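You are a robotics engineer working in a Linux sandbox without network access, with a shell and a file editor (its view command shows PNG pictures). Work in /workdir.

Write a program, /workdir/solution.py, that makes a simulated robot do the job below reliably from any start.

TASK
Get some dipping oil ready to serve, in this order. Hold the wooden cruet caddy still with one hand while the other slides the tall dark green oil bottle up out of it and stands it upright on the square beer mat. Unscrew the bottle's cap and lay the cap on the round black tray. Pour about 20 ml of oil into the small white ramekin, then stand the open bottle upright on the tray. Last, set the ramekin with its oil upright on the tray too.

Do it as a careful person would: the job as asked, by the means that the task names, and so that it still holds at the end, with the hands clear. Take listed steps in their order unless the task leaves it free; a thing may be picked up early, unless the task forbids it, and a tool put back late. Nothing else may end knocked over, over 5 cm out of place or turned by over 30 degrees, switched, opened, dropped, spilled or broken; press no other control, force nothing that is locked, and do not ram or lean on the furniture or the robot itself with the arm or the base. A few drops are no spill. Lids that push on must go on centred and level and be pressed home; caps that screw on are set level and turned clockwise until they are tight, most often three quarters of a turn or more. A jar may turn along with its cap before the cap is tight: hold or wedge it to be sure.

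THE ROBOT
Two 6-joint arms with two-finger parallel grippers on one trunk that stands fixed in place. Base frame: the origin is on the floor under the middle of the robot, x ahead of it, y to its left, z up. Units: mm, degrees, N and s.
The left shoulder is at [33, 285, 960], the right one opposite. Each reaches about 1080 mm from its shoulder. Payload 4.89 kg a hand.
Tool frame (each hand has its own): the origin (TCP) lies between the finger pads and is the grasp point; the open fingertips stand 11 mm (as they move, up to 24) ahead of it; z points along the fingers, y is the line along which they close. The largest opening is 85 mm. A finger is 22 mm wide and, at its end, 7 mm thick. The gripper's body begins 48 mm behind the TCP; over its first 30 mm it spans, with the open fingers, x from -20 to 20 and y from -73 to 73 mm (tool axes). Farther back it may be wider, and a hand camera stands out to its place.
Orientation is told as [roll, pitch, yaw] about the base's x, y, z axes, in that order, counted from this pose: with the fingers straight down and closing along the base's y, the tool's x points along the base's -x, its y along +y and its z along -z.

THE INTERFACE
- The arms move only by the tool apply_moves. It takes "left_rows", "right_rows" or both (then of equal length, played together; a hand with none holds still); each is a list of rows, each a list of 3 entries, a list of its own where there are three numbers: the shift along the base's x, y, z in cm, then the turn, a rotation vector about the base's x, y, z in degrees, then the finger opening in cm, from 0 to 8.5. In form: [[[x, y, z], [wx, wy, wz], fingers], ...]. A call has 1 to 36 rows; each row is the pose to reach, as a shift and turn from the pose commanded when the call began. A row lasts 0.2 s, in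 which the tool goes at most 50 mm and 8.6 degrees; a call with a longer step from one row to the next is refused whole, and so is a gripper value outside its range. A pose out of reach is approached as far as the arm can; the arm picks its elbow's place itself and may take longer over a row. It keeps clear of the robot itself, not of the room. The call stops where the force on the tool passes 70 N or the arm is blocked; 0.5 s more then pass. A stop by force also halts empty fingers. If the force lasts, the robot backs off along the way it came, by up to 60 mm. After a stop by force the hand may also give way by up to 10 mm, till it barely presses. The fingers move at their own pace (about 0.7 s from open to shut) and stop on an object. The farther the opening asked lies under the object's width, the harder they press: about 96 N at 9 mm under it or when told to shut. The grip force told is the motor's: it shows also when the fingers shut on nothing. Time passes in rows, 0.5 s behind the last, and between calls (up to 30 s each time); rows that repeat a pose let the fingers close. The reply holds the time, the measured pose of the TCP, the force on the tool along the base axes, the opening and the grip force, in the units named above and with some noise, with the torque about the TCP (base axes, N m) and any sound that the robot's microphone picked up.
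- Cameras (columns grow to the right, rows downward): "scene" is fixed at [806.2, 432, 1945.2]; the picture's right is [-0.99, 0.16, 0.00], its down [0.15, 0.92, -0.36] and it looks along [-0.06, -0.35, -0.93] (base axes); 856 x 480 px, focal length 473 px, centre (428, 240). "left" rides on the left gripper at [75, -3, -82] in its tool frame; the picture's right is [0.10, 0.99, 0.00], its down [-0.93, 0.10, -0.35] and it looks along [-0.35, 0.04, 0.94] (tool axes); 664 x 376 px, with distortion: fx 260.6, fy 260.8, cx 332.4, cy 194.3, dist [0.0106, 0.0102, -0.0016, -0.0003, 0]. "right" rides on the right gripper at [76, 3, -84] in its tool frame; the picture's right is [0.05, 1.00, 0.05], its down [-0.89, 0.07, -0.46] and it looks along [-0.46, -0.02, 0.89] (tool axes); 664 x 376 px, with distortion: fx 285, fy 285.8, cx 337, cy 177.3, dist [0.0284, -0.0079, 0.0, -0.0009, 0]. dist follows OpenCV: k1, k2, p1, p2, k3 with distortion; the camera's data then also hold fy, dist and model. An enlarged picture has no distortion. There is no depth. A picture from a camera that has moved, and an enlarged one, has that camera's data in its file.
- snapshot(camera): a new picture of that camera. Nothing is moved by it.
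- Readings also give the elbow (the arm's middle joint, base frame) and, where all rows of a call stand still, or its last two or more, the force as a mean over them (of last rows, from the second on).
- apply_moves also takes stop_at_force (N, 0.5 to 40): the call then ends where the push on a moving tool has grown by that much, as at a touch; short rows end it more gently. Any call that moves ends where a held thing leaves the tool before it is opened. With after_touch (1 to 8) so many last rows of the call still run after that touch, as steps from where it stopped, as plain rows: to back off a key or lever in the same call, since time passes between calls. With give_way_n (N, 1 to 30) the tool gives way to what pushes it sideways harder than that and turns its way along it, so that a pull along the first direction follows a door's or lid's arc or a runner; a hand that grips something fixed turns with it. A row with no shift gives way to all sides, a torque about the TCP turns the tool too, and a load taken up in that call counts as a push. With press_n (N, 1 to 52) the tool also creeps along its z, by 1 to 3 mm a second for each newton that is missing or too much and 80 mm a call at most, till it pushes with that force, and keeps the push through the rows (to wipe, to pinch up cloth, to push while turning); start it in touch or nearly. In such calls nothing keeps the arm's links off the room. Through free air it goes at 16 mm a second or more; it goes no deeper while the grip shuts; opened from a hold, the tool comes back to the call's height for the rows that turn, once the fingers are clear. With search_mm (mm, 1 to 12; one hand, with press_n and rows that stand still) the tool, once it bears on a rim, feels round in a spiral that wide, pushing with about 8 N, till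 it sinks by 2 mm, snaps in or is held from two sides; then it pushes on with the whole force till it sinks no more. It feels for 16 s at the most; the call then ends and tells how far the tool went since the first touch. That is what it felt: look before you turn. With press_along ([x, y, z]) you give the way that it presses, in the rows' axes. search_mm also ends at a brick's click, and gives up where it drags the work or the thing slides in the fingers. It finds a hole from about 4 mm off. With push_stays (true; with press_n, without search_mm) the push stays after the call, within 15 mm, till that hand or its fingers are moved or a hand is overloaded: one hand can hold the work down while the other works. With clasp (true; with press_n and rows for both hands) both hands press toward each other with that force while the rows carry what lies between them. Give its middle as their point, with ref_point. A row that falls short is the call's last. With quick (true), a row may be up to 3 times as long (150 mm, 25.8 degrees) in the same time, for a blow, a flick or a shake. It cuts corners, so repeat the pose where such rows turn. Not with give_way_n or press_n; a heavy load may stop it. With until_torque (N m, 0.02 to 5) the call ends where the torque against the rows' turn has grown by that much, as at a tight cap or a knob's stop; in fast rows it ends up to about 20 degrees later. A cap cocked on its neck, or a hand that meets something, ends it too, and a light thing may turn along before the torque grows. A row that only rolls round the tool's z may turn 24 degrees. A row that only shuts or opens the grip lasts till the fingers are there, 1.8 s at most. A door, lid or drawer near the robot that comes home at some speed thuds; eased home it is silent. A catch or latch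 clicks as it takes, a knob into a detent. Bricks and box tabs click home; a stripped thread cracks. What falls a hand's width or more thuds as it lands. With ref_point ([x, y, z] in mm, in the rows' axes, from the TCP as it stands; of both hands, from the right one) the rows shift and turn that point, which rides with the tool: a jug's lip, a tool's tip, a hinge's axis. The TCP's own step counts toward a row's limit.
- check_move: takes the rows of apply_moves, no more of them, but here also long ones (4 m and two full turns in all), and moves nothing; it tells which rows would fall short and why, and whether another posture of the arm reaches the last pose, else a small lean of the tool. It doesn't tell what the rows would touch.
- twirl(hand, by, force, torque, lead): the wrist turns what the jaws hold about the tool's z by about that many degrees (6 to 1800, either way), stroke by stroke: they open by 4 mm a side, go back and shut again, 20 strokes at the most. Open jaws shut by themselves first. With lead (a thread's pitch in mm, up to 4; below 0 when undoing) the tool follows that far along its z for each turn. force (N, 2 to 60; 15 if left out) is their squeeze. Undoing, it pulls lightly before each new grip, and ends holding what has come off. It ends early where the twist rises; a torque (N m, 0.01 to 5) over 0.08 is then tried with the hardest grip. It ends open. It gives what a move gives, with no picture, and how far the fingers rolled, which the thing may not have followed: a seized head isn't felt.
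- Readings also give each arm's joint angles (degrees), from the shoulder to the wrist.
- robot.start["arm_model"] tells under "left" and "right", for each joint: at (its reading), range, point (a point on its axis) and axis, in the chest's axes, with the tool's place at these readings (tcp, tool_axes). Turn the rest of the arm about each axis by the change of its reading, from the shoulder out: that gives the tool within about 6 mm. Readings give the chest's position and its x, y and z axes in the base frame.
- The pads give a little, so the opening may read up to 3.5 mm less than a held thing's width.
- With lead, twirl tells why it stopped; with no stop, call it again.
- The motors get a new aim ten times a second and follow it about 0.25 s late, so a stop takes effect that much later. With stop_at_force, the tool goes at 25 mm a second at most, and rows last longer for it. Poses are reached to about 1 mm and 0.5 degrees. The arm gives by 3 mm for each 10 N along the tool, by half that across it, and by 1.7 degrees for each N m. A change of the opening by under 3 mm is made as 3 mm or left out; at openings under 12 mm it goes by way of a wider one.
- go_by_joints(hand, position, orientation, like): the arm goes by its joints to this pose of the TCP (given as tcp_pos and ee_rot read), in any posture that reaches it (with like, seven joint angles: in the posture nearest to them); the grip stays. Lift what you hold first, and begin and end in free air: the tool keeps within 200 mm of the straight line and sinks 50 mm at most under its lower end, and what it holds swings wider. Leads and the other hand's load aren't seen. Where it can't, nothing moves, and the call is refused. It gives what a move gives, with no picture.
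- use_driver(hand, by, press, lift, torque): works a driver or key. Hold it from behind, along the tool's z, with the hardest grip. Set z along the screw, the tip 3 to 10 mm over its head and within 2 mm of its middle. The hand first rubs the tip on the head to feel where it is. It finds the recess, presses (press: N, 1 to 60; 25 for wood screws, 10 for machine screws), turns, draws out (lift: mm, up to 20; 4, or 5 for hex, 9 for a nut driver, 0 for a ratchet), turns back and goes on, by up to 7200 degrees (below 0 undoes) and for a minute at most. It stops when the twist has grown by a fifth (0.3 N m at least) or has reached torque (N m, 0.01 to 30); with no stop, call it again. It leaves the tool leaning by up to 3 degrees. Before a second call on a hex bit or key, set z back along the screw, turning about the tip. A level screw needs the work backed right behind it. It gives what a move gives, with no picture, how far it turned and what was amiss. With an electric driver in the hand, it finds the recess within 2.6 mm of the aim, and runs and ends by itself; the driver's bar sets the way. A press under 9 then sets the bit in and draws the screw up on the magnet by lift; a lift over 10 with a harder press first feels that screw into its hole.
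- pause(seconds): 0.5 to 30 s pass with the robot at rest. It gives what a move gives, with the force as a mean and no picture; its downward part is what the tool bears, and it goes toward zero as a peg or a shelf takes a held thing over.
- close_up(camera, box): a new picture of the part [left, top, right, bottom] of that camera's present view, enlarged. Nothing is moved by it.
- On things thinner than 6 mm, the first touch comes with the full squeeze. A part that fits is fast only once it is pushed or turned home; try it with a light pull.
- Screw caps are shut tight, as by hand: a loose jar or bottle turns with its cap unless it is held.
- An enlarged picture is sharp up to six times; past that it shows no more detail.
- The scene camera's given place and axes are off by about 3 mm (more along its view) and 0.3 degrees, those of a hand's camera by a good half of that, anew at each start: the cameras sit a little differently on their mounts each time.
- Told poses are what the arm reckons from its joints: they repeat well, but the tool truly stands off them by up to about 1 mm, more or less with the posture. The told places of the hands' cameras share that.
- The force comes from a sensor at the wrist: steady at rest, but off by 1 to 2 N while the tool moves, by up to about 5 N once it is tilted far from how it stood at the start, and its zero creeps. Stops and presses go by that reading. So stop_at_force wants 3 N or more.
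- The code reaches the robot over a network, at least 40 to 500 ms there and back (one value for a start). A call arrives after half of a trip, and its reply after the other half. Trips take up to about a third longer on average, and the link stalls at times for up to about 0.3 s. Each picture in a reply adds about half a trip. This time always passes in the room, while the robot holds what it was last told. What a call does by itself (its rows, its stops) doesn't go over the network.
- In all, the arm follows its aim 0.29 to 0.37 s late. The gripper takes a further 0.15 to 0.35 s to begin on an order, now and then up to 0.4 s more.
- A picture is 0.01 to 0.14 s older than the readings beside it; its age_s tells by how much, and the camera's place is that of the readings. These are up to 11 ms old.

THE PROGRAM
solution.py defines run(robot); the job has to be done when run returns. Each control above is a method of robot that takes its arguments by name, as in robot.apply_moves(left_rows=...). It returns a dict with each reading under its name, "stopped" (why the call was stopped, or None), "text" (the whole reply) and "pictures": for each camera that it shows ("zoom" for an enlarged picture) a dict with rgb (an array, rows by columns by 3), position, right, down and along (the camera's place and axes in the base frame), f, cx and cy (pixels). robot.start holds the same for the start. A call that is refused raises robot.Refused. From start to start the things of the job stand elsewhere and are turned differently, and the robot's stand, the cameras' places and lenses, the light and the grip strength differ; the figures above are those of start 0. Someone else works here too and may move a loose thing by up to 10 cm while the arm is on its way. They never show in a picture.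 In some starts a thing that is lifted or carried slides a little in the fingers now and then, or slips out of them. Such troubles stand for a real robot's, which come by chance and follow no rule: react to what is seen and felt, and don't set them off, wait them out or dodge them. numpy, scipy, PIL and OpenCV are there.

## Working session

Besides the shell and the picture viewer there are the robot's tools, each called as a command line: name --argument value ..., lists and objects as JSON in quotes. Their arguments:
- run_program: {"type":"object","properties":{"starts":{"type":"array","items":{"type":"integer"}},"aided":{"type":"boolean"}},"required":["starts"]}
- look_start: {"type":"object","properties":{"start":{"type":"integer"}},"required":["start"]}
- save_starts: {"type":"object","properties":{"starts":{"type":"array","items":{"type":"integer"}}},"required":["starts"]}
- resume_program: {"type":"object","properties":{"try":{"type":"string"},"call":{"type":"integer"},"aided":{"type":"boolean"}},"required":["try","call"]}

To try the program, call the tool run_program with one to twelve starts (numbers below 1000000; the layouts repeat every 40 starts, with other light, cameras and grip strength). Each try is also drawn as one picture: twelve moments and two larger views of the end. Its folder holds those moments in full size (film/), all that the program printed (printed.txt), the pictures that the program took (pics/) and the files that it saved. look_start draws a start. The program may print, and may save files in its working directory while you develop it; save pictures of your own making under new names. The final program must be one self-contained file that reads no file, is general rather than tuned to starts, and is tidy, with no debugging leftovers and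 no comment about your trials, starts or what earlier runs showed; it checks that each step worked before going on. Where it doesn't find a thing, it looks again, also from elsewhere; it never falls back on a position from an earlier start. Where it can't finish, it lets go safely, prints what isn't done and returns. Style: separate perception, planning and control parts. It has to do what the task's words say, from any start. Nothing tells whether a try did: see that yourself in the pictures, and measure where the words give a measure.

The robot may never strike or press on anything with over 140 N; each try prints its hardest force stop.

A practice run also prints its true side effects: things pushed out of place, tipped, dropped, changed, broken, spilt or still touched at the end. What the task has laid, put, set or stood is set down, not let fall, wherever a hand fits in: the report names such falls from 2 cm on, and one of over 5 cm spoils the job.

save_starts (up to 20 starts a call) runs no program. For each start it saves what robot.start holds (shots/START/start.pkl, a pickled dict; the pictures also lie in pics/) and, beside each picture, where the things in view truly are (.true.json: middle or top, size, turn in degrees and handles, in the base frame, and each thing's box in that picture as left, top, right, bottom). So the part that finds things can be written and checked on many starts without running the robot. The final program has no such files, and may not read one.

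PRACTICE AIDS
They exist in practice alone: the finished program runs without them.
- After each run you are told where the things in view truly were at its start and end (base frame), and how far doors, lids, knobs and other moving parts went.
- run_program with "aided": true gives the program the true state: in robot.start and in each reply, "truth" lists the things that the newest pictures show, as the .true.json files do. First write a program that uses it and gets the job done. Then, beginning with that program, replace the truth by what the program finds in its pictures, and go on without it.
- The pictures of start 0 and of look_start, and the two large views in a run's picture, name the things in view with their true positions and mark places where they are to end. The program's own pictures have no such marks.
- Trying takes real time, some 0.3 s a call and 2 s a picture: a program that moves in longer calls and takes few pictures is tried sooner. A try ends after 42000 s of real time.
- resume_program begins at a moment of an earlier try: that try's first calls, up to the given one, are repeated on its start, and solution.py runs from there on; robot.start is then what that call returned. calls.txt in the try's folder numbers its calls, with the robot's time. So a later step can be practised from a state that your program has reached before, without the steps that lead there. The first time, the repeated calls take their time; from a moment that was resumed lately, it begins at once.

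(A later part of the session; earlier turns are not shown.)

```bash
cd /workdir; mkdir -p dev; cat > dev/common.py <<'E'
import json,pickle,numpy as np,cv2
def load(s):
    d=pickle.load(open(f'/workdir/shots/{s}/start.pkl','rb'))
    T={}
    for c in ('left','right','scene'):
        for o in json.load(open(f'/workdir/shots/{s}/pics/000_{c}.true.json'))['things']: T[o['name']]=o
    return d,T
def proj(p,X):
    X=np.asarray(X,float)-p['position']
    z=X@p['along']; return np.stack([p['cx']+p['f']*(X@p['right'])/z,p['cy']+p.get('fy',p['f'])*(X@p['down'])/z],-1)
def ortho(p,z,x0=450,x1=1400,y0=-650,y1=950,res=4):
    xs=np.arange(x1,x0,-res);ys=np.arange(y1,y0,-res)
    X,Y=np.meshgrid(xs,ys,indexing='ij')
    uv=proj(p,np.stack([X,Y,np.full(X.shape,z)],-1)).astype(np.float32)
    return cv2.remap(p['rgb'],uv[...,0],uv[...,1],cv2.INTER_LINEAR)
E
cat > /tmp/a.py <<'E'
import sys;sys.path.insert(0,'/workdir/dev')
from common import *
ims=[]
for s in range(40):
    d,T=load(s)
    c=T['cruet caddy'];b=T['tall oil bottle']
    a=np.radians(c['yaw']);R=np.array([[np.cos(a),np.sin(a)],[-np.sin(a),np.cos(a)]])
    rel=R@(np.array(b['centre'][:2])-c['centre'][:2])
    f=lambda n:[int(x) for x in T[n]['centre'][:2]] if n in T else None
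    print(s,'z',c['foot_top_z'][0],'cad',f('cruet caddy'),c['yaw'],'bot',rel.round(),'mat',f('beer mat'),'tray',f('round tray'),T['round tray']['size'][0],'ram',f('ramekin'),c['size'],b['size'],T['ramekin']['size'] if 'ramekin' in T else None,[k for k in T if k not in('cruet caddy','tall oil bottle','beer mat','round tray','ramekin','lid')])
    im=ortho(d['pictures']['scene'],c['foot_top_z'][0]).copy()
    cv2.putText(im,str(s),(5,20),0,0.7,(255,255,0),2);ims.append(im)
for k in range(2):
    cv2.imwrite(f'/tmp/o{k}.png',np.vstack([np.hstack(ims[k*20+r*4:k*20+r*4+4]) for r in range(5)])[...,::-1])
E
python3 /tmp/a.py | sed 's/\[160.0, 171.0, 385.0\] \[54.0, 54.0, 313.0\] \[90.0, 88.0, 46.0\]//'
```

```text
0 z 741.0 cad [969, 30] 118.0 bot [-41.  -5.] mat [1000, -141] tray [816, 254] 364.0 ram [757, -31]  []
1 z 752.0 cad [1033, -6] 76.0 bot [-30.   4.] mat [889, -210] tray [806, 303] 374.0 ram [726, -241]  []
2 z 736.0 cad [943, 56] 110.0 bot [-43.   9.] mat [954, -306] tray [808, 413] 333.0 ram [698, -228]  []
3 z 744.0 cad [949, 20] -85.0 bot [-41.  10.] mat [913, -195] tray [745, 470] 333.0 ram [754, 35]  []
4 z 740.0 cad [956, 185] 124.0 bot [-36.   7.] mat [1002, 27] tray [807, 426] 343.0 ram [812, -128]  []
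5 z 742.0 cad [1021, -64] -19.0 bot [-41.  14.] mat [858, -209] tray [799, 355] 344.0 ram [857, -369]  []
6 z 736.0 cad [818, -5] -113.0 bot [-39.   7.] mat [1018, -222] tray [861, 348] 371.0 ram [802, -227]  []
7 z 741.0 cad [951, 21] 7.0 bot [-30.   6.] mat [696, -52] tray [775, 330] 346.0 ram [689, -264]  []
8 z 736.0 cad [878, 213] 11.0 bot [-33.   2.] mat [909, -186] tray [758, 740] 327.0 ram [638, 204]  []
9 z 747.0 cad [846, 193] 35.0 bot [-44.  -9.] mat [674, 312] tray [961, -175] 334.0 ram [1118, 301]  ['menu left panel']
10 z 740.0 cad [983, 5] 91.0 bot [-44.  -2.] mat [1027, -164] tray [829, 255] 327.0 ram [653, -340]  []
11 z 743.0 cad [903, 101] -90.0 bot [-40. -10.] mat [993, -172] tray [788, 476] 376.0 ram [674, 149]  []
12 z 738.0 cad [926, 7] 174.0 bot [-39.  -3.] mat [972, -183] tray [770, 345] 365.0 ram [690, -255]  []
13 z 740.0 cad [961, 42] 105.0 bot [-38. -10.] mat [1009, -362] tray [791, 278] 336.0 ram [786, -140]  []
14 z 736.0 cad [773, 76] 161.0 bot [-34.  -9.] mat [904, -240] tray [837, 427] 331.0 ram [971, 29]  []
15 z 750.0 cad [943, 53] 111.0 bot [-45. -11.] mat [735, -397] tray [817, 459] 336.0 ram [759, -212]  []
16 z 739.0 cad [826, 109] 74.0 bot [-37.  -3.] mat [943, -231] tray [720, 547] 339.0 ram [652, 56]  []
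17 z 738.0 cad [909, 0] 153.0 bot [-46.  13.] mat [955, -360] tray [753, 408] 377.0 ram [817, -208]  []
18 z 744.0 cad [1012, 30] 13.0 bot [-35.  -5.] mat [1082, -174] tray [796, 405] 369.0 ram [818, -230]  []
19 z 753.0 cad [938, 214] -16.0 bot [-37.  -8.] mat [888, -283] tray [748, 593] 359.0 ram [734, -211]  []
20 z 750.0 cad [945, 128] 123.0 bot [-38.   1.] mat [918, -184] tray [819, 528] 352.0 ram [599, -170]  []
21 z 737.0 cad [838, 121] -92.0 bot [-43.  11.] mat [984, -249] tray [806, 460] 363.0 ram [802, -178]  []
22 z 745.0 cad [926, 371] 38.0 bot [-36.  -6.] mat [842, 132] tray [666, 760] 363.0 ram [647, 305]  []
23 z 747.0 cad [937, 66] -96.0 bot [-36.  10.] mat [866, -208] tray [765, 375] 369.0 ram [698, 111]  []
24 z 747.0 cad [889, 116] -45.0 bot [-36. -13.] mat [773, 353] tray [1053, -225] 342.0 ram [958, 338]  ['menu left panel', 'folding drinks menu']
25 z 740.0 cad [1026, -34] -26.0 bot [-35.  -4.] mat [945, -404] tray [881, 295] 349.0 ram [863, -191]  []
26 z 753.0 cad [959, 86] 113.0 bot [-43. -13.] mat [933, -133] tray [811, 323] 337.0 ram [720, -77]  []
27 z 755.0 cad [853, 12] 176.0 bot [-45.  -4.] mat [846, -244] tray [769, 506] 371.0 ram [673, -249]  []
28 z 755.0 cad [798, -3] -13.0 bot [-42.  13.] mat [722, -206] tray [771, 518] 349.0 ram [690, 141]  []
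29 z 746.0 cad [878, 387] 108.0 bot [-37.  -6.] mat [913, -28] tray [710, 775] 327.0 ram [645, 131]  []
30 z 745.0 cad [937, -128] -64.0 bot [-36.  -9.] mat [1043, -368] tray [839, 362] 329.0 ram [707, -356]  []
31 z 751.0 cad [1005, 151] 89.0 bot [-38.  15.] mat [859, -135] tray [848, 536] 355.0 ram [752, 118]  []
32 z 743.0 cad [885, -52] -8.0 bot [-38.   5.] mat [1060, -299] tray [824, 248] 358.0 ram [748, 8]  []
33 z 747.0 cad [992, 74] -178.0 bot [-44.   4.] mat [834, -340] tray [819, 364] 349.0 ram [774, -15]  []
34 z 744.0 cad [1009, -48] 47.0 bot [-35.  -3.] mat [1108, -375] tray [851, 332] 371.0 ram [743, -236]  []
35 z 738.0 cad [951, 63] -145.0 bot [-38.  -7.] mat [767, -127] tray [746, 452] 351.0 ram [651, 55]  []
36 z 749.0 cad [901, 188] -99.0 bot [-37.  -8.] mat [1053, 49] tray [764, 597] 365.0 ram [626, 74]  []
37 z 752.0 cad [987, 52] 117.0 bot [-38.   6.] mat [986, -294] tray [818, 367] 341.0 ram [750, -1]  []
38 z 737.0 cad [992, -191] 180.0 bot [-37.   3.] mat [760, -372] tray [920, 279] 376.0 ram [753, -167]  []
39 z 742.0 cad [955, 155] 13.0 bot [-38.  -9.] mat [866, -212] tray [841, 468] 375.0 ram [755, 89]  []
```

View /tmp/o0.png

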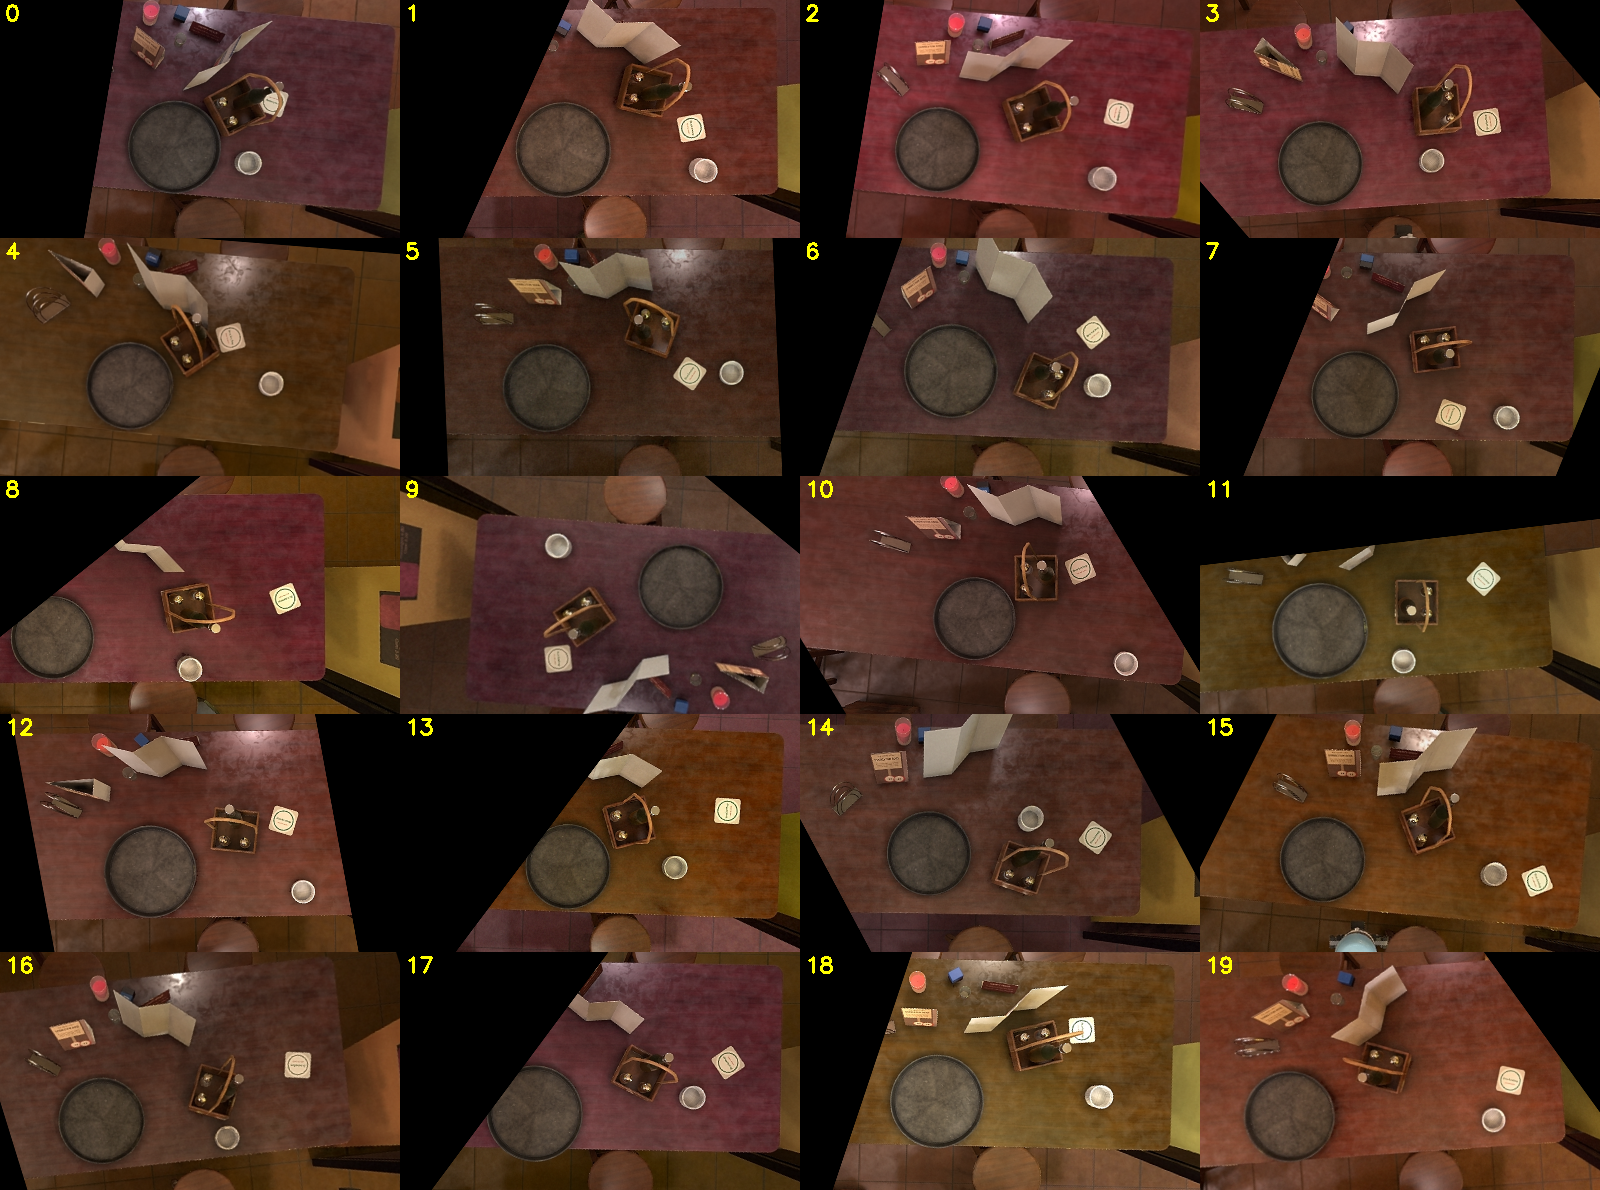

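View /tmp/o1.png

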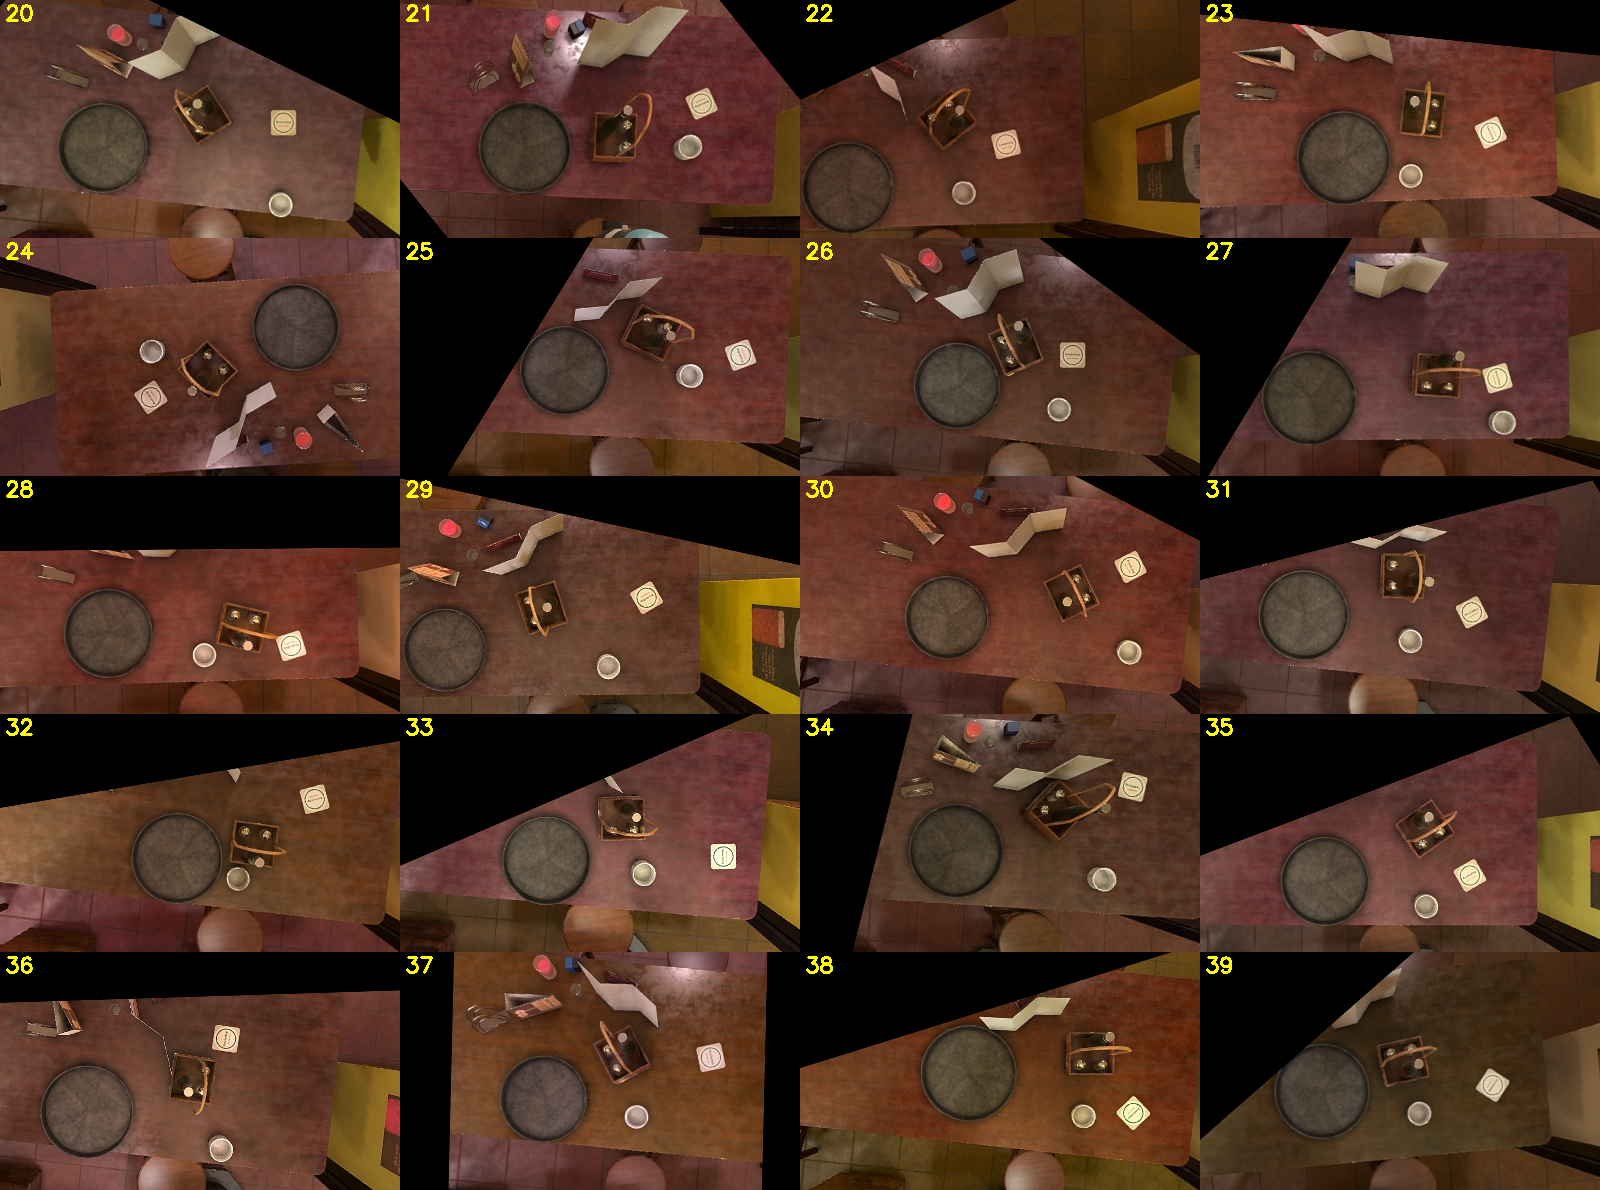

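```bash
cd /workdir; cat > solution.py <<'E'
import numpy as np, pickle, time
from scipy.spatial.transform import Rotation as Rot
R0=np.diag([-1.,1,-1])
def pose(r,h): return np.array(r[h+'_tcp_pos']),Rot.from_euler('xyz',r[h+'_ee_rot'],degrees=True).as_matrix()@R0
def go(robot,r,h,p,R,g=8.5):
    p0,Ra=pose(r,h); w=Rot.from_matrix(R@Ra.T).as_rotvec(degrees=True); d=np.array(p)-p0
    n=int(max(np.linalg.norm(d)/40,np.linalg.norm(w)/7))+1
    return robot.apply_moves(**{h+'_rows':[[(d*k/n/10).tolist(),(w*k/n).tolist(),g] for k in range(1,n+1)]})
def ori(yaw,pitch): return Rot.from_euler('yz',[-(90-pitch),yaw],degrees=True).as_matrix()@R0
def run(robot):
    r=robot.start; out={}
    print(r['truth'])
    t=time.time()
    out['z0']=robot.close_up(camera='scene',box=[270,190,410,320]); print(time.time()-t, out['z0']['text'], {k:(v if k!='rgb' else v.shape) for k,v in out['z0']['pictures']['zoom'].items()})
    t=time.time()
    r=go(robot,r,'right',[760,-150,1020],ori(35,35)); print(time.time()-t, r['text'], list(r['pictures']))
    r=go(robot,r,'left',[760,230,1020],ori(-45,35))
    t=time.time()
    out['r1']=robot.snapshot(camera='right'); print(time.time()-t, out['r1']['text'],out['r1'].keys())
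    out['l1']=robot.snapshot(camera='left')
    out['r2']=robot.close_up(camera='right',box=[170,0,500,376])
    out['l2']=robot.close_up(camera='left',box=[170,0,500,376])
    print({k:(v if k!='rgb' else v.shape) for k,v in out['l2']['pictures']['zoom'].items()})
    out['s1']=robot.snapshot(camera='scene')
    out['s2']=robot.close_up(camera='scene',box=[380,280,580,440])
    print(out['r1']['truth'])
    for s in (0.5,0.5,2,2,2,10,10,10,30,30):
        r=robot.pause(seconds=s); print(s,r['time_s'],r['left_force'],r['left_moment'],r['right_force'],r['right_moment'])
    print(r['text'])
    print(robot.check_move(left_rows=[[[40,0,0],[0,0,0],8.5]]))
    pickle.dump(out,open('out.pkl','wb'))
E
```

```text
(no output)
```

run_program --starts '[0]' --aided true

```text
start 0: the program ran to its end; ended at 113 s after 20 calls; force stops 0; side effects: none; picture: runs/003_start0/film.png
truly, at the start (base frame, mm): cruet caddy middle [969.0, 30.0, 933.0], turned 118.0 degrees; tall oil bottle middle [993.0, -4.0, 905.0], turned -82.0 degrees; beer mat middle [1000.0, -141.0, 741.0], turned 72.0 degrees; round tray middle [816.0, 254.0, 752.0], turned 74.0 degrees; ramekin middle [757.0, -31.0, 764.0], turned -16.0 degrees
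truly, at the end (base frame, mm): cruet caddy middle [969.0, 30.0, 933.0], turned 118.0 degrees; tall oil bottle middle [993.0, -4.0, 905.0], turned -82.0 degrees; beer mat middle [1000.0, -141.0, 741.0], turned 72.0 degrees; round tray middle [816.0, 254.0, 752.0], turned 74.0 degrees; ramekin middle [757.0, -31.0, 764.0], turned -16.0 degrees; lid middle [993.0, -4.0, 1054.0], turned -82.0 degrees; pepper shaker middle [915.0, 46.0, 793.0], turned 94.0 degrees; menu right panel middle [1060.0, 174.0, 879.0], turned to 43.0 degrees (shut 172.0, open 0.0); salt shaker middle [986.0, 84.0, 793.0], turned 94.0 degrees; folding drinks menu middle [1122.0, 107.0, 879.0], turned 154.0 degrees
truly, parts that move: menu right panel turns from 172 (shut) to 0 (open) degrees: 43 at the start, 43 to 43 on the way, 43 at the end
, -4.1]
left_mean force: [-0.39, 1.0, -4.21]
left_moment: [-0.46, -0.41, -0.03]
left_grip_width: 85.1
left_gripper_force: 0.1
left_joint angles: [-8.7, 23.8, 0.0, 106.8, 171.0, 48.5, -38.0]
left_elbow: [230.9, 438.9, 1349.0]
right_tcp_pos: [759.3, -149.8, 1020.4]
right_ee_rot: [-0.2, -54.8, 35.2]
right_force: [1.4, -0.1, 0.1]
right_mean force: [1.52, -0.14, 0.18]
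right_moment: [0.02, 0.04, 0.11]
right_grip_width: 85.1
right_gripper_force: 0.0
right_joint angles: [2.4, 25.9, 0.0, 105.5, 181.5, 64.0, -20.3]
right_elbow: [245.0, -404.9, 1342.0]
chest position: [0.1, 0.0, 960.3]
chest axes: [[1.0, 0.0, 0.0], [0.0, 1.0, 0.0], [0.0, 0.0, 1.0]]
{'stopped': None, 'text': 'left hand would fall short: row 1 (row 1: joint 3 at its end (1 is at the shoulder); short by 71.0 mm and 0.0 degrees; no clear posture reaches the last pose from here)', 'left hand would fall short': 'row 1 (row 1: joint 3 at its end (1 is at the shoulder); short by 71.0 mm and 0.0 degrees; no clear posture reaches the last pose from here)', 'truth': [{'name': 'cruet caddy', 'centre': [969.0, 30.0, 933.0], 'size': [160.0, 171.0, 385.0], 'yaw': 118.0, 'tilt': 0, 'foot_top_z': [741.0, 1126.0]}, {'name': 'tall oil bottle', 'centre': [993.0, -4.0, 905.0], 'size': [54.0, 54.0, 313.0], 'yaw': -82.0, 'tilt': 0, 'foot_top_z': [749.0, 1062.0]}, {'name': 'beer mat', 'centre': [1000.0, -141.0, 741.0], 'size': [100.0, 100.0, 2.0], 'yaw': 72.0, 'tilt': 0, 'foot_top_z': [741.0, 742.0]}, {'name': 'round tray', 'centre': [816.0, 254.0, 752.0], 'size': [364.0, 364.0, 23.0], 'yaw': 74.0, 'tilt': 0, 'foot_top_z': [741.0, 764.0]}, {'name': 'ramekin', 'centre': [757.0, -31.0, 764.0], 'size': [90.0, 88.0, 46.0], 'yaw': -16.0, 'tilt': 0, 'foot_top_z': [741.0, 787.0]}, {'name': 'lid', 'centre': [993.0, -4.0, 1054.0], 'size': [28.0, 28.0, 22.0], 'yaw': -82.0, 'tilt': 0, 'foot_top_z': [1043.0, 1065.0]}, {'name': 'pepper shaker', 'centre': [915.0, 46.0, 793.0], 'size': [42.0, 42.0, 88.0], 'yaw': 94.0, 'tilt': 0, 'foot_top_z': [749.0, 837.0]}, {'name': 'menu right panel', 'centre': [1060.0, 174.0, 879.0], 'moves': 'turns', 'axis': [0.0, 0.0, -1.0], 'pivot': [1078.0, 128.0, 741.0], 'now': 43.0, 'shut_open':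 [172.0, 0.0]}, {'name': 'salt shaker', 'centre': [986.0, 84.0, 793.0], 'size': [42.0, 42.0, 88.0], 'yaw': 94.0, 'tilt': 0, 'foot_top_z': [749.0, 837.0]}, {'name': 'folding drinks menu', 'centre': [1122.0, 107.0, 879.0], 'size': [96.0, 1.0, 277.0], 'yaw': 154.0, 'tilt': 0, 'foot_top_z': [741.0, 1018.0]}], 'pictures': {}}
```

```bash
cd /workdir/runs/003_start0; ls . pics film; cut -c1-700 printed.txt | grep -v "^\[{\|^{'stopped" | head -60; cat calls.txt | cut -c1-150
```

```text
.:
calls.txt
film
film.png
out.pkl
pics
printed.txt
solution.py

film:
00_0s.png
01_7s.png
02_8s.png
03_14s.png
04_19s.png
05_30s.png
06_30s.png
07_41s.png
08_52s.png
09_82s.png
10_113s.png
11_113s.png

pics:
000_left.json
000_left.png
000_right.json
000_right.png
000_scene.json
000_scene.png
001_zoom.json
001_zoom.png
005_right.json
005_right.png
006_left.json
006_left.png
007_zoom.json
007_zoom.png
008_zoom.json
008_zoom.png
009_scene.json
009_scene.png
010_zoom.json
010_zoom.png
0.8326370716094971 3.69 times; it has an f, cx and cy of its own {'position': array([ 806.2,  432. , 1945.2]), 'right': array([-0.9865,  0.1636,  0.    ]), 'down': array([ 0.1528,  0.921 , -0.3585]), 'along': array([-0.0587, -0.3536, -0.9335]), 'f': 1746.2, 'cx': 752.9, 'cy': 184.6, 'age_s': 0.108, 'rgb': (480, 856, 3)}
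3.0650203227996826 time_s: 3.7
left_tcp_pos: [527.7, 190.5, 1200.6]
left_ee_rot: [0.0, 0.0, 0.1]
left_force: [-0.1, -0.1, 0.5]
left_moment: [0.0, -0.03, 0.01]
left_grip_width: 85.1
left_gripper_force: 0.1
left_joint angles: [11.2, 2.1, 0.0, 79.4, 81.5, 90.0, 11.3]
left_elbow: [73.9, 410.0, 1385.1]
right_tcp_pos: [759.3, -150.1, 1020.4]
right_ee_rot: [-0.3, -54.8, 35.2]
right_force: [1.6, -0.8, 0.4]
right_moment: [0.07, 0.08, 0.18]
right_grip_width: 85.1
right_gripper_force: 0.1
right_joint angles: [2.4, 25.8, 0.0, 105.6, 181.4, 64.0, -20.4]
right_elbow: [244.8, -405.1, 1342.8]
right joints allow a turn about the tool's z of: [190.0, -150.0]
chest position: [0.3, -0.1, 960.3]
chest axes: [[1.0, 0.0001, -0.0001], [-0.0001, 1.0, 0.0001], [0.0001, -0.0001, 1.0]] []
1.3500738143920898 taken dict_keys(['stopped', 'text', 'taken', 'truth', 'pictures'])
{'position': array([ 679.9,  306.3, 1005.5]), 'right': array([ 0.6626,  0.7442, -0.0843]), 'down': array([ 0.2406, -0.1049,  0.9649]), 'along': array([ 0.7093, -0.6597, -0.2485]), 'f': 263.5, 'cx': 329.2, 'cy': 193.8, 'age_s': 0.05, 'rgb': (377, 664, 3)}
0.5 9.9 [-0.4, 0.9, -4.5] [-0.49, -0.45, -0.02] [1.8, -0.2, 0.3] [0.03, 0.1, 0.14]
0.5 11.2 [-0.5, 0.8, -4.2] [-0.45, -0.44, 0.0] [1.8, -0.1, 0.4] [0.02, 0.09, 0.13]
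2 13.9 [-0.4, 0.7, -4.4] [-0.45, -0.44, 0.0] [1.7, -0.1, 0.7] [-0.01, 0.13, 0.13]
2 16.6 [-0.5, 0.8, -4.3] [-0.47, -0.44, -0.02] [1.7, 0.0, 0.5] [0.0, 0.1, 0.12]
2 19.4 [-0.5, 0.9, -4.2] [-0.47, -0.42, -0.02] [1.7, -0.2, 0.6] [0.01, 0.12, 0.14]
10 30.1 [-0.4, 1.0, -3.9] [-0.45, -0.4, -0.04] [1.7, -0.4, 0.0] [0.06, 0.05, 0.16]
10 40.8 [-0.5, 1.0, -4.3] [-0.48, -0.43, -0.03] [1.7, 0.0, 0.4] [0.0, 0.09, 0.12]
10 51.6 [-0.6, 1.0, -4.2] [-0.48, -0.44, -0.01] [2.0, -0.3, 0.6] [0.02, 0.12, 0.16]
30 82.3 [-0.4, 0.8, -4.6] [-0.49, -0.45, -0.02] [1.3, -0.4, 0.1] [0.05, 0.03, 0.13]
30 113.0 [-0.3, 1.0, -4.1] [-0.46, -0.41, -0.03] [1.4, -0.1, 0.1] [0.02, 0.04, 0.11]
time_s: 113.0
left_tcp_pos: [759.7, 229.7, 1020.5]
left_ee_rot: [0.1, -55.2, -45.1]
left_force: [-0.3, 1.0, -4.1]
left_mean force: [-0.39, 1.0, -4.21]
left_moment: [-0.46, -0.41, -0.03]
left_grip_width: 85.1
left_gripper_force: 0.1
left_joint angles: [-8.7, 23.8, 0.0, 106.8, 171.0, 48.5, -38.0]
left_elbow: [230.9, 438.9, 1349.0]
right_tcp_pos: [759.3, -149.8, 1020.4]
right_ee_rot: [-0.2, -54.8, 35.2]
right_force: [1.4, -0.1, 0.1]
right_mean force: [1.52, -0.14, 0.18]
right_moment: [0.02, 0.04, 0.11]
right_grip_width: 85.1
right_gripper_force: 0.0
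right_joint angles: [2.4, 25.9, 0.0, 105.5, 181.5, 64.0, -20.3]
right_elbow: [245.0, -404.9, 1342.0]
chest position: [0.1, 0.0, 960.3]
chest axes: [[1.0, 0.0, 0.0], [0.0, 1.0, 0.0], [0.0, 0.0, 1.0]]
1 0.1 s close_up
2 3.7 s apply_moves
3 6.5 s apply_moves
4 6.8 s snapshot
5 7.1 s snapshot
6 7.5 s close_up
7 7.8 s close_up
8 8.2 s snapshot
9 8.6 s close_up
10 9.9 s pause
11 11.2 s pause
12 13.9 s pause
13 16.6 s pause
14 19.4 s pause
15 30.1 s pause
16 40.8 s pause
17 51.6 s pause
18 82.3 s pause
19 113.0 s pause
20 113.3 s check_move
```

```bash
cd /workdir; cat > dev/mont.py <<'E'
import sys,cv2,numpy as np
out,cols,scale=sys.argv[1],int(sys.argv[2]),float(sys.argv[3])
ims=[]
for f in sys.argv[4:]:
    im=cv2.imread(f); im=cv2.resize(im,None,fx=scale,fy=scale,interpolation=cv2.INTER_AREA if scale<1 else cv2.INTER_CUBIC)
    cv2.putText(im,f.split('/')[-1][:-4],(3,14),0,0.45,(0,255,255),1); ims.append(im)
h=max(i.shape[0] for i in ims);w=max(i.shape[1] for i in ims)
rows=(len(ims)+cols-1)//cols
M=np.zeros((rows*h,cols*w,3),np.uint8)
for k,i in enumerate(ims): M[(k//cols)*h:(k//cols)*h+i.shape[0],(k%cols)*w:(k%cols)*w+i.shape[1]]=i
cv2.imwrite(out,M)
E
cd runs/003_start0/pics; python3 /workdir/dev/mont.py /tmp/a.png 2 1 001_zoom.png 009_scene.png 005_right.png 006_left.png
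```

```text
(no output)
```

View /tmp/a.png

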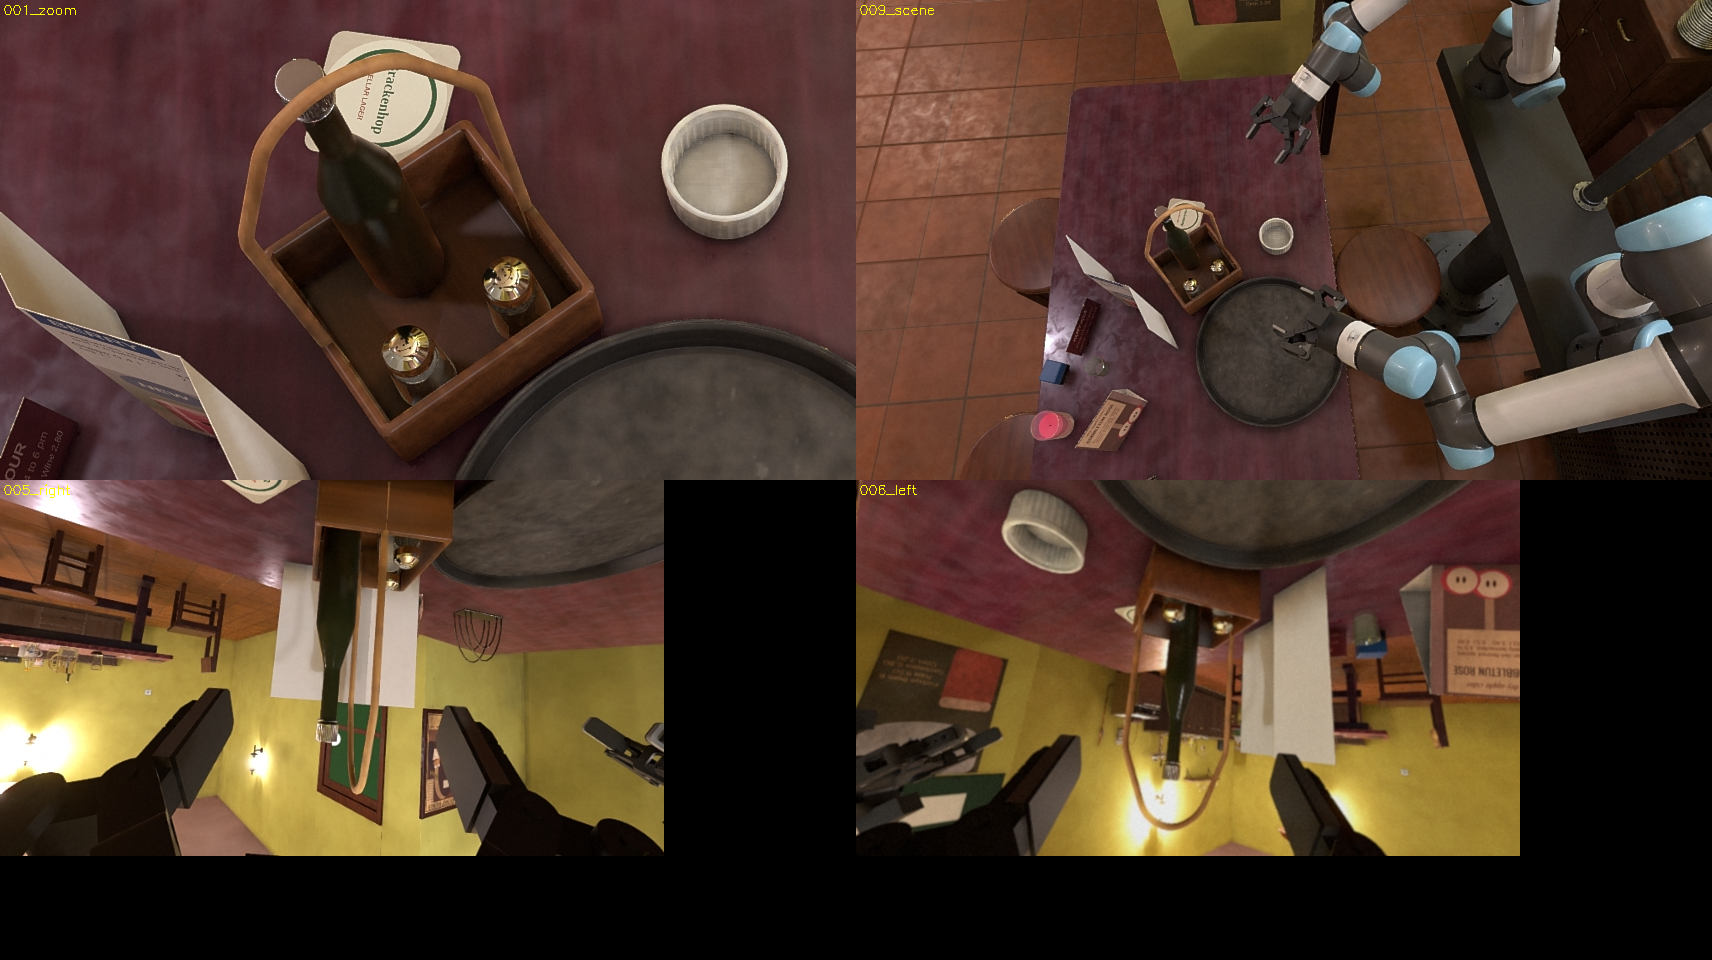

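```bash
cd /workdir; cat >> dev/common.py <<'E'
def projd(p,X):
    X=np.asarray(X,float)-np.asarray(p['position'])
    z=X@np.asarray(p['along']);x=X@np.asarray(p['right'])/z;y=X@np.asarray(p['down'])/z
    if 'dist' in p:
        k1,k2,p1,p2,k3=p['dist'];r2=x*x+y*y;g=1+k1*r2+k2*r2**2+k3*r2**3
        x,y=x*g+2*p1*x*y+p2*(r2+2*x*x),y*g+p1*(r2+2*y*y)+2*p2*x*y
    return np.stack([p['cx']+p['f']*x,p['cy']+p.get('fy',p['f'])*y],-1)
def pic(path):
    p={k:(np.array(v) if isinstance(v,list) else v) for k,v in json.load(open(path+'.json')).items()}
    p['rgb']=cv2.imread(path+'.png')[...,::-1].copy();return p
def plane(p,o,ex,ey,xr,yr,res=0.5,grid=20,gain=1.0):
    xs=np.arange(xr[0],xr[1],res);ys=np.arange(yr[1],yr[0],-res)
    X,Y=np.meshgrid(xs,ys)
    uv=projd(p,np.asarray(o)+X[...,None]*np.asarray(ex)+Y[...,None]*np.asarray(ey)).astype(np.float32)
    im=cv2.remap(p['rgb'],uv[...,0],uv[...,1],cv2.INTER_CUBIC)
    im=(255*(im/255.)**(1/gain)).astype(np.uint8)
    if grid:
        o2=im.copy()
        for x in range(int(np.ceil(xr[0]/grid))*grid,int(xr[1]),grid):
            u=int((x-xr[0])/res);cv2.line(o2,(u,0),(u,9999),(0,255,255),1);cv2.putText(im,str(x),(u,10),0,0.35,(0,255,255),1)
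        for y in range(int(np.ceil(yr[0]/grid))*grid,int(yr[1]),grid):
            v=int((yr[1]-y)/res);cv2.line(o2,(0,v),(9999,v),(0,255,255),1);cv2.putText(im,str(y),(0,v),0,0.35,(0,255,255),1)
        im=cv2.addWeighted(im,0.8,o2,0.2,0)
    return im
def save(n,ims):
    h=max(i.shape[0] for i in ims)
    cv2.imwrite(n,np.hstack([np.pad(i,((0,h-i.shape[0]),(0,0),(0,0))) for i in ims])[...,::-1])
E
cat > solution.py <<'E'
import numpy as np, pickle, time
from scipy.spatial.transform import Rotation as Rot
R0=np.diag([-1.,1,-1])
def pose(r,h): return np.array(r[h+'_tcp_pos']),Rot.from_euler('xyz',r[h+'_ee_rot'],degrees=True).as_matrix()@R0
def go(robot,r,h,p,R,g=8.5):
    p0,Ra=pose(r,h); w=Rot.from_matrix(R@Ra.T).as_rotvec(degrees=True); d=np.array(p)-p0
    n=int(max(np.linalg.norm(d)/40,np.linalg.norm(w)/7))+1
    r=robot.apply_moves(**{h+'_rows':[[(d*k/n/10).tolist(),(w*k/n).tolist(),g] for k in range(1,n+1)]})
    print(h,r['stopped'],r[h+'_tcp_pos'],r[h+'_joint angles']);return r
def ori(yaw,pitch,roll=0): return Rot.from_euler('yz',[-(90-pitch),yaw],degrees=True).as_matrix()@R0@Rot.from_euler('z',roll,degrees=True).as_matrix()
def proj(p,X):
    X=np.asarray(X,float)-p['position']
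    z=X@p['along']; return np.stack([p['cx']+p['f']*(X@p['right'])/z,p['cy']+p.get('fy',p['f'])*(X@p['down'])/z],-1),z
def zoom(robot,c,p,X,rad):
    uv,z=proj(p,X);s=rad*p['f']/z
    try: return robot.close_up(camera=c,box=[int(uv[0]-s),int(uv[1]-s),int(uv[0]+s),int(uv[1]+s)])
    except robot.Refused as e: print('refused',e,uv,s)
def run(robot):
    r=robot.start; out={}
    ps=r['pictures']['scene']
    zoom(robot,'scene',ps,[689,-264,764],60)
    R=ori(10,0,180)
    t=time.time()
    r=robot.go_by_joints(hand='right',position=[620,-50,1100],orientation=Rot.from_matrix(R@R0.T).as_euler('xyz',degrees=True).tolist(),like=[20,0,0,90,0,-80,0])
    print(time.time()-t,r['text'])
    r=go(robot,r,'right',[680,-10,900],ori(7,-10,180))
    p=robot.snapshot(camera='right')['pictures']['right']
    for z in (800,930,1060): zoom(robot,'right',p,[930,21,z],85)
    r=go(robot,r,'right',[540,-264,800],ori(0,0,180))
    p=robot.snapshot(camera='right')['pictures']['right']
    zoom(robot,'right',p,[689,-264,764],50)
    r=go(robot,r,'right',[600,-264,1000],ori(60,0,180))
    r=go(robot,r,'right',[880,-230,960],ori(75,0,180))
    p=robot.snapshot(camera='right')['pictures']['right']
    for z in (800,930,1060): zoom(robot,'right',p,[950,-20,z],85)
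    r=go(robot,r,'right',[600,-200,1100],ori(90,0,180))
    r=go(robot,r,'left',[600,120,1000],ori(0,90,0))
    out['a']=r
    p=robot.snapshot(camera='right')['pictures']['right']
    zoom(robot,'right',p,[580,120,1090],130)
    r=go(robot,r,'left',[600,120,1000],ori(0,90,90))
    zoom(robot,'right',p,[600,120,1090],130)
    r=go(robot,r,'left',[600,120,1000],ori(0,90,90),2.0)
    zoom(robot,'right',p,[600,120,1090],130)
    pickle.dump(out,open('out.pkl','wb'))
E
```

```text
(no output)
```

run_program --starts '[7]' --aided true

```text
start 7: the program ran to its end; ended at 36 s after 24 calls; force stops 0; side effects: none; picture: runs/004_start7/film.png
truly, at the start (base frame, mm): cruet caddy middle [951.0, 21.0, 934.0], turned 7.0 degrees; tall oil bottle middle [921.0, 23.0, 906.0], turned -89.0 degrees; beer mat middle [696.0, -52.0, 742.0], turned 160.0 degrees; round tray middle [775.0, 330.0, 753.0], turned -169.0 degrees; ramekin middle [689.0, -264.0, 764.0], turned -139.0 degrees
truly, at the end (base frame, mm): cruet caddy middle [951.0, 21.0, 934.0], turned 7.0 degrees; tall oil bottle middle [921.0, 23.0, 906.0], turned -89.0 degrees; beer mat middle [696.0, -52.0, 742.0], turned 160.0 degrees; round tray middle [775.0, 330.0, 753.0], turned -169.0 degrees; ramekin middle [689.0, -264.0, 764.0], turned -139.0 degrees; lid middle [921.0, 23.0, 1055.0], turned -89.0 degrees; pepper shaker middle [986.0, 66.0, 793.0], turned -17.0 degrees
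truly, parts that move: menu right panel turns from 172 (shut) to 0 (open) degrees: 43 at the start, 43 to 43 on the way, 43 at the end; menu left panel turns from 172 (shut) to 0 (open) degrees: 41 at the start, 41 to 41 on the way, 41 at the end
<frozen runpy>:88: UserWarning: Gimbal lock detected. Setting third angle to zero since it is not possible to uniquely determine all angles.
4.581228494644165 time_s: 5.7
left_tcp_pos: [368.0, 125.1, 1257.3]
left_ee_rot: [0.1, 0.0, 0.0]
left_force: [-0.4, 0.1, -0.2]
left_moment: [-0.01, -0.05, 0.0]
left_grip_width: 85.2
left_gripper_force: 0.0
left_joint angles: [25.5, -9.3, 0.0, 81.5, 72.2, 90.1, 25.5]
left_elbow: [-5.2, 443.1, 1379.0]
right_tcp_pos: [619.6, -49.6, 1100.0]
right_ee_rot: [18.4, 89.8, -151.6]
right_force: [1.7, -1.0, -0.2]
right_moment: [0.03, -0.08, 0.18]
right_grip_width: 85.2
right_gripper_force: 0.1
right_joint angles: [28.7, 12.1, 0.0, 104.4, 26.2, -108.7, 0.0]
right_elbow: [135.1, -370.9, 1375.9]
chest position: [0.0, -0.1, 960.1]
chest axes: [[1.0, 0.0, 0.0], [0.0, 1.0, 0.0001], [0.0, -0.0001, 1.0]]
right None [680.0, -10.5, 899.8] [30.4, 41.6, 0.0, 103.9, 66.5, -113.1, -4.1]
refused -44 is not a number from 0 to 376 [316.83485636  30.41172786] 75.33978480361719
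right None [540.0, -263.7, 800.3] [5.1, 38.8, 0.0, 143.5, 92.5, -95.0, -0.1]
right None [600.9, -264.3, 999.4] [-25.8, 15.9, 0.0, 117.5, 43.3, -4.3, -0.1]
right None [879.8, -229.5, 960.9] [-13.5, 60.2, 0.0, 46.1, 17.3, -1.5, 0.7]
refused -46 is not a number from 0 to 376 [333.22928115  41.12729593] 87.61903625907654
right None [599.1, -201.1, 1099.5] [-16.9, 22.2, 0.0, 90.9, 22.9, 16.5, -0.1]
left None [599.9, 119.7, 999.5] [16.6, 18.0, 0.0, 90.2, 108.0, 90.0, 16.6]
left None [600.3, 120.4, 1000.0] [16.5, 18.0, 0.0, 90.1, 108.0, 90.0, -73.5]
left None [600.2, 120.4, 1000.1] [16.5, 17.7, 0.0, 90.6, 108.7, 89.9, -73.4]
```

```bash
cd /workdir/runs/004_start7/pics; ls *.png; python3 /workdir/dev/mont.py /tmp/a.png 3 0.8 $(ls *zoom.png | tail -n +2)
```

```text
000_left.png
000_right.png
000_scene.png
001_zoom.png
005_right.png
006_zoom.png
007_zoom.png
010_right.png
011_zoom.png
015_right.png
016_zoom.png
017_zoom.png
021_right.png
022_zoom.png
024_zoom.png
027_zoom.png
```

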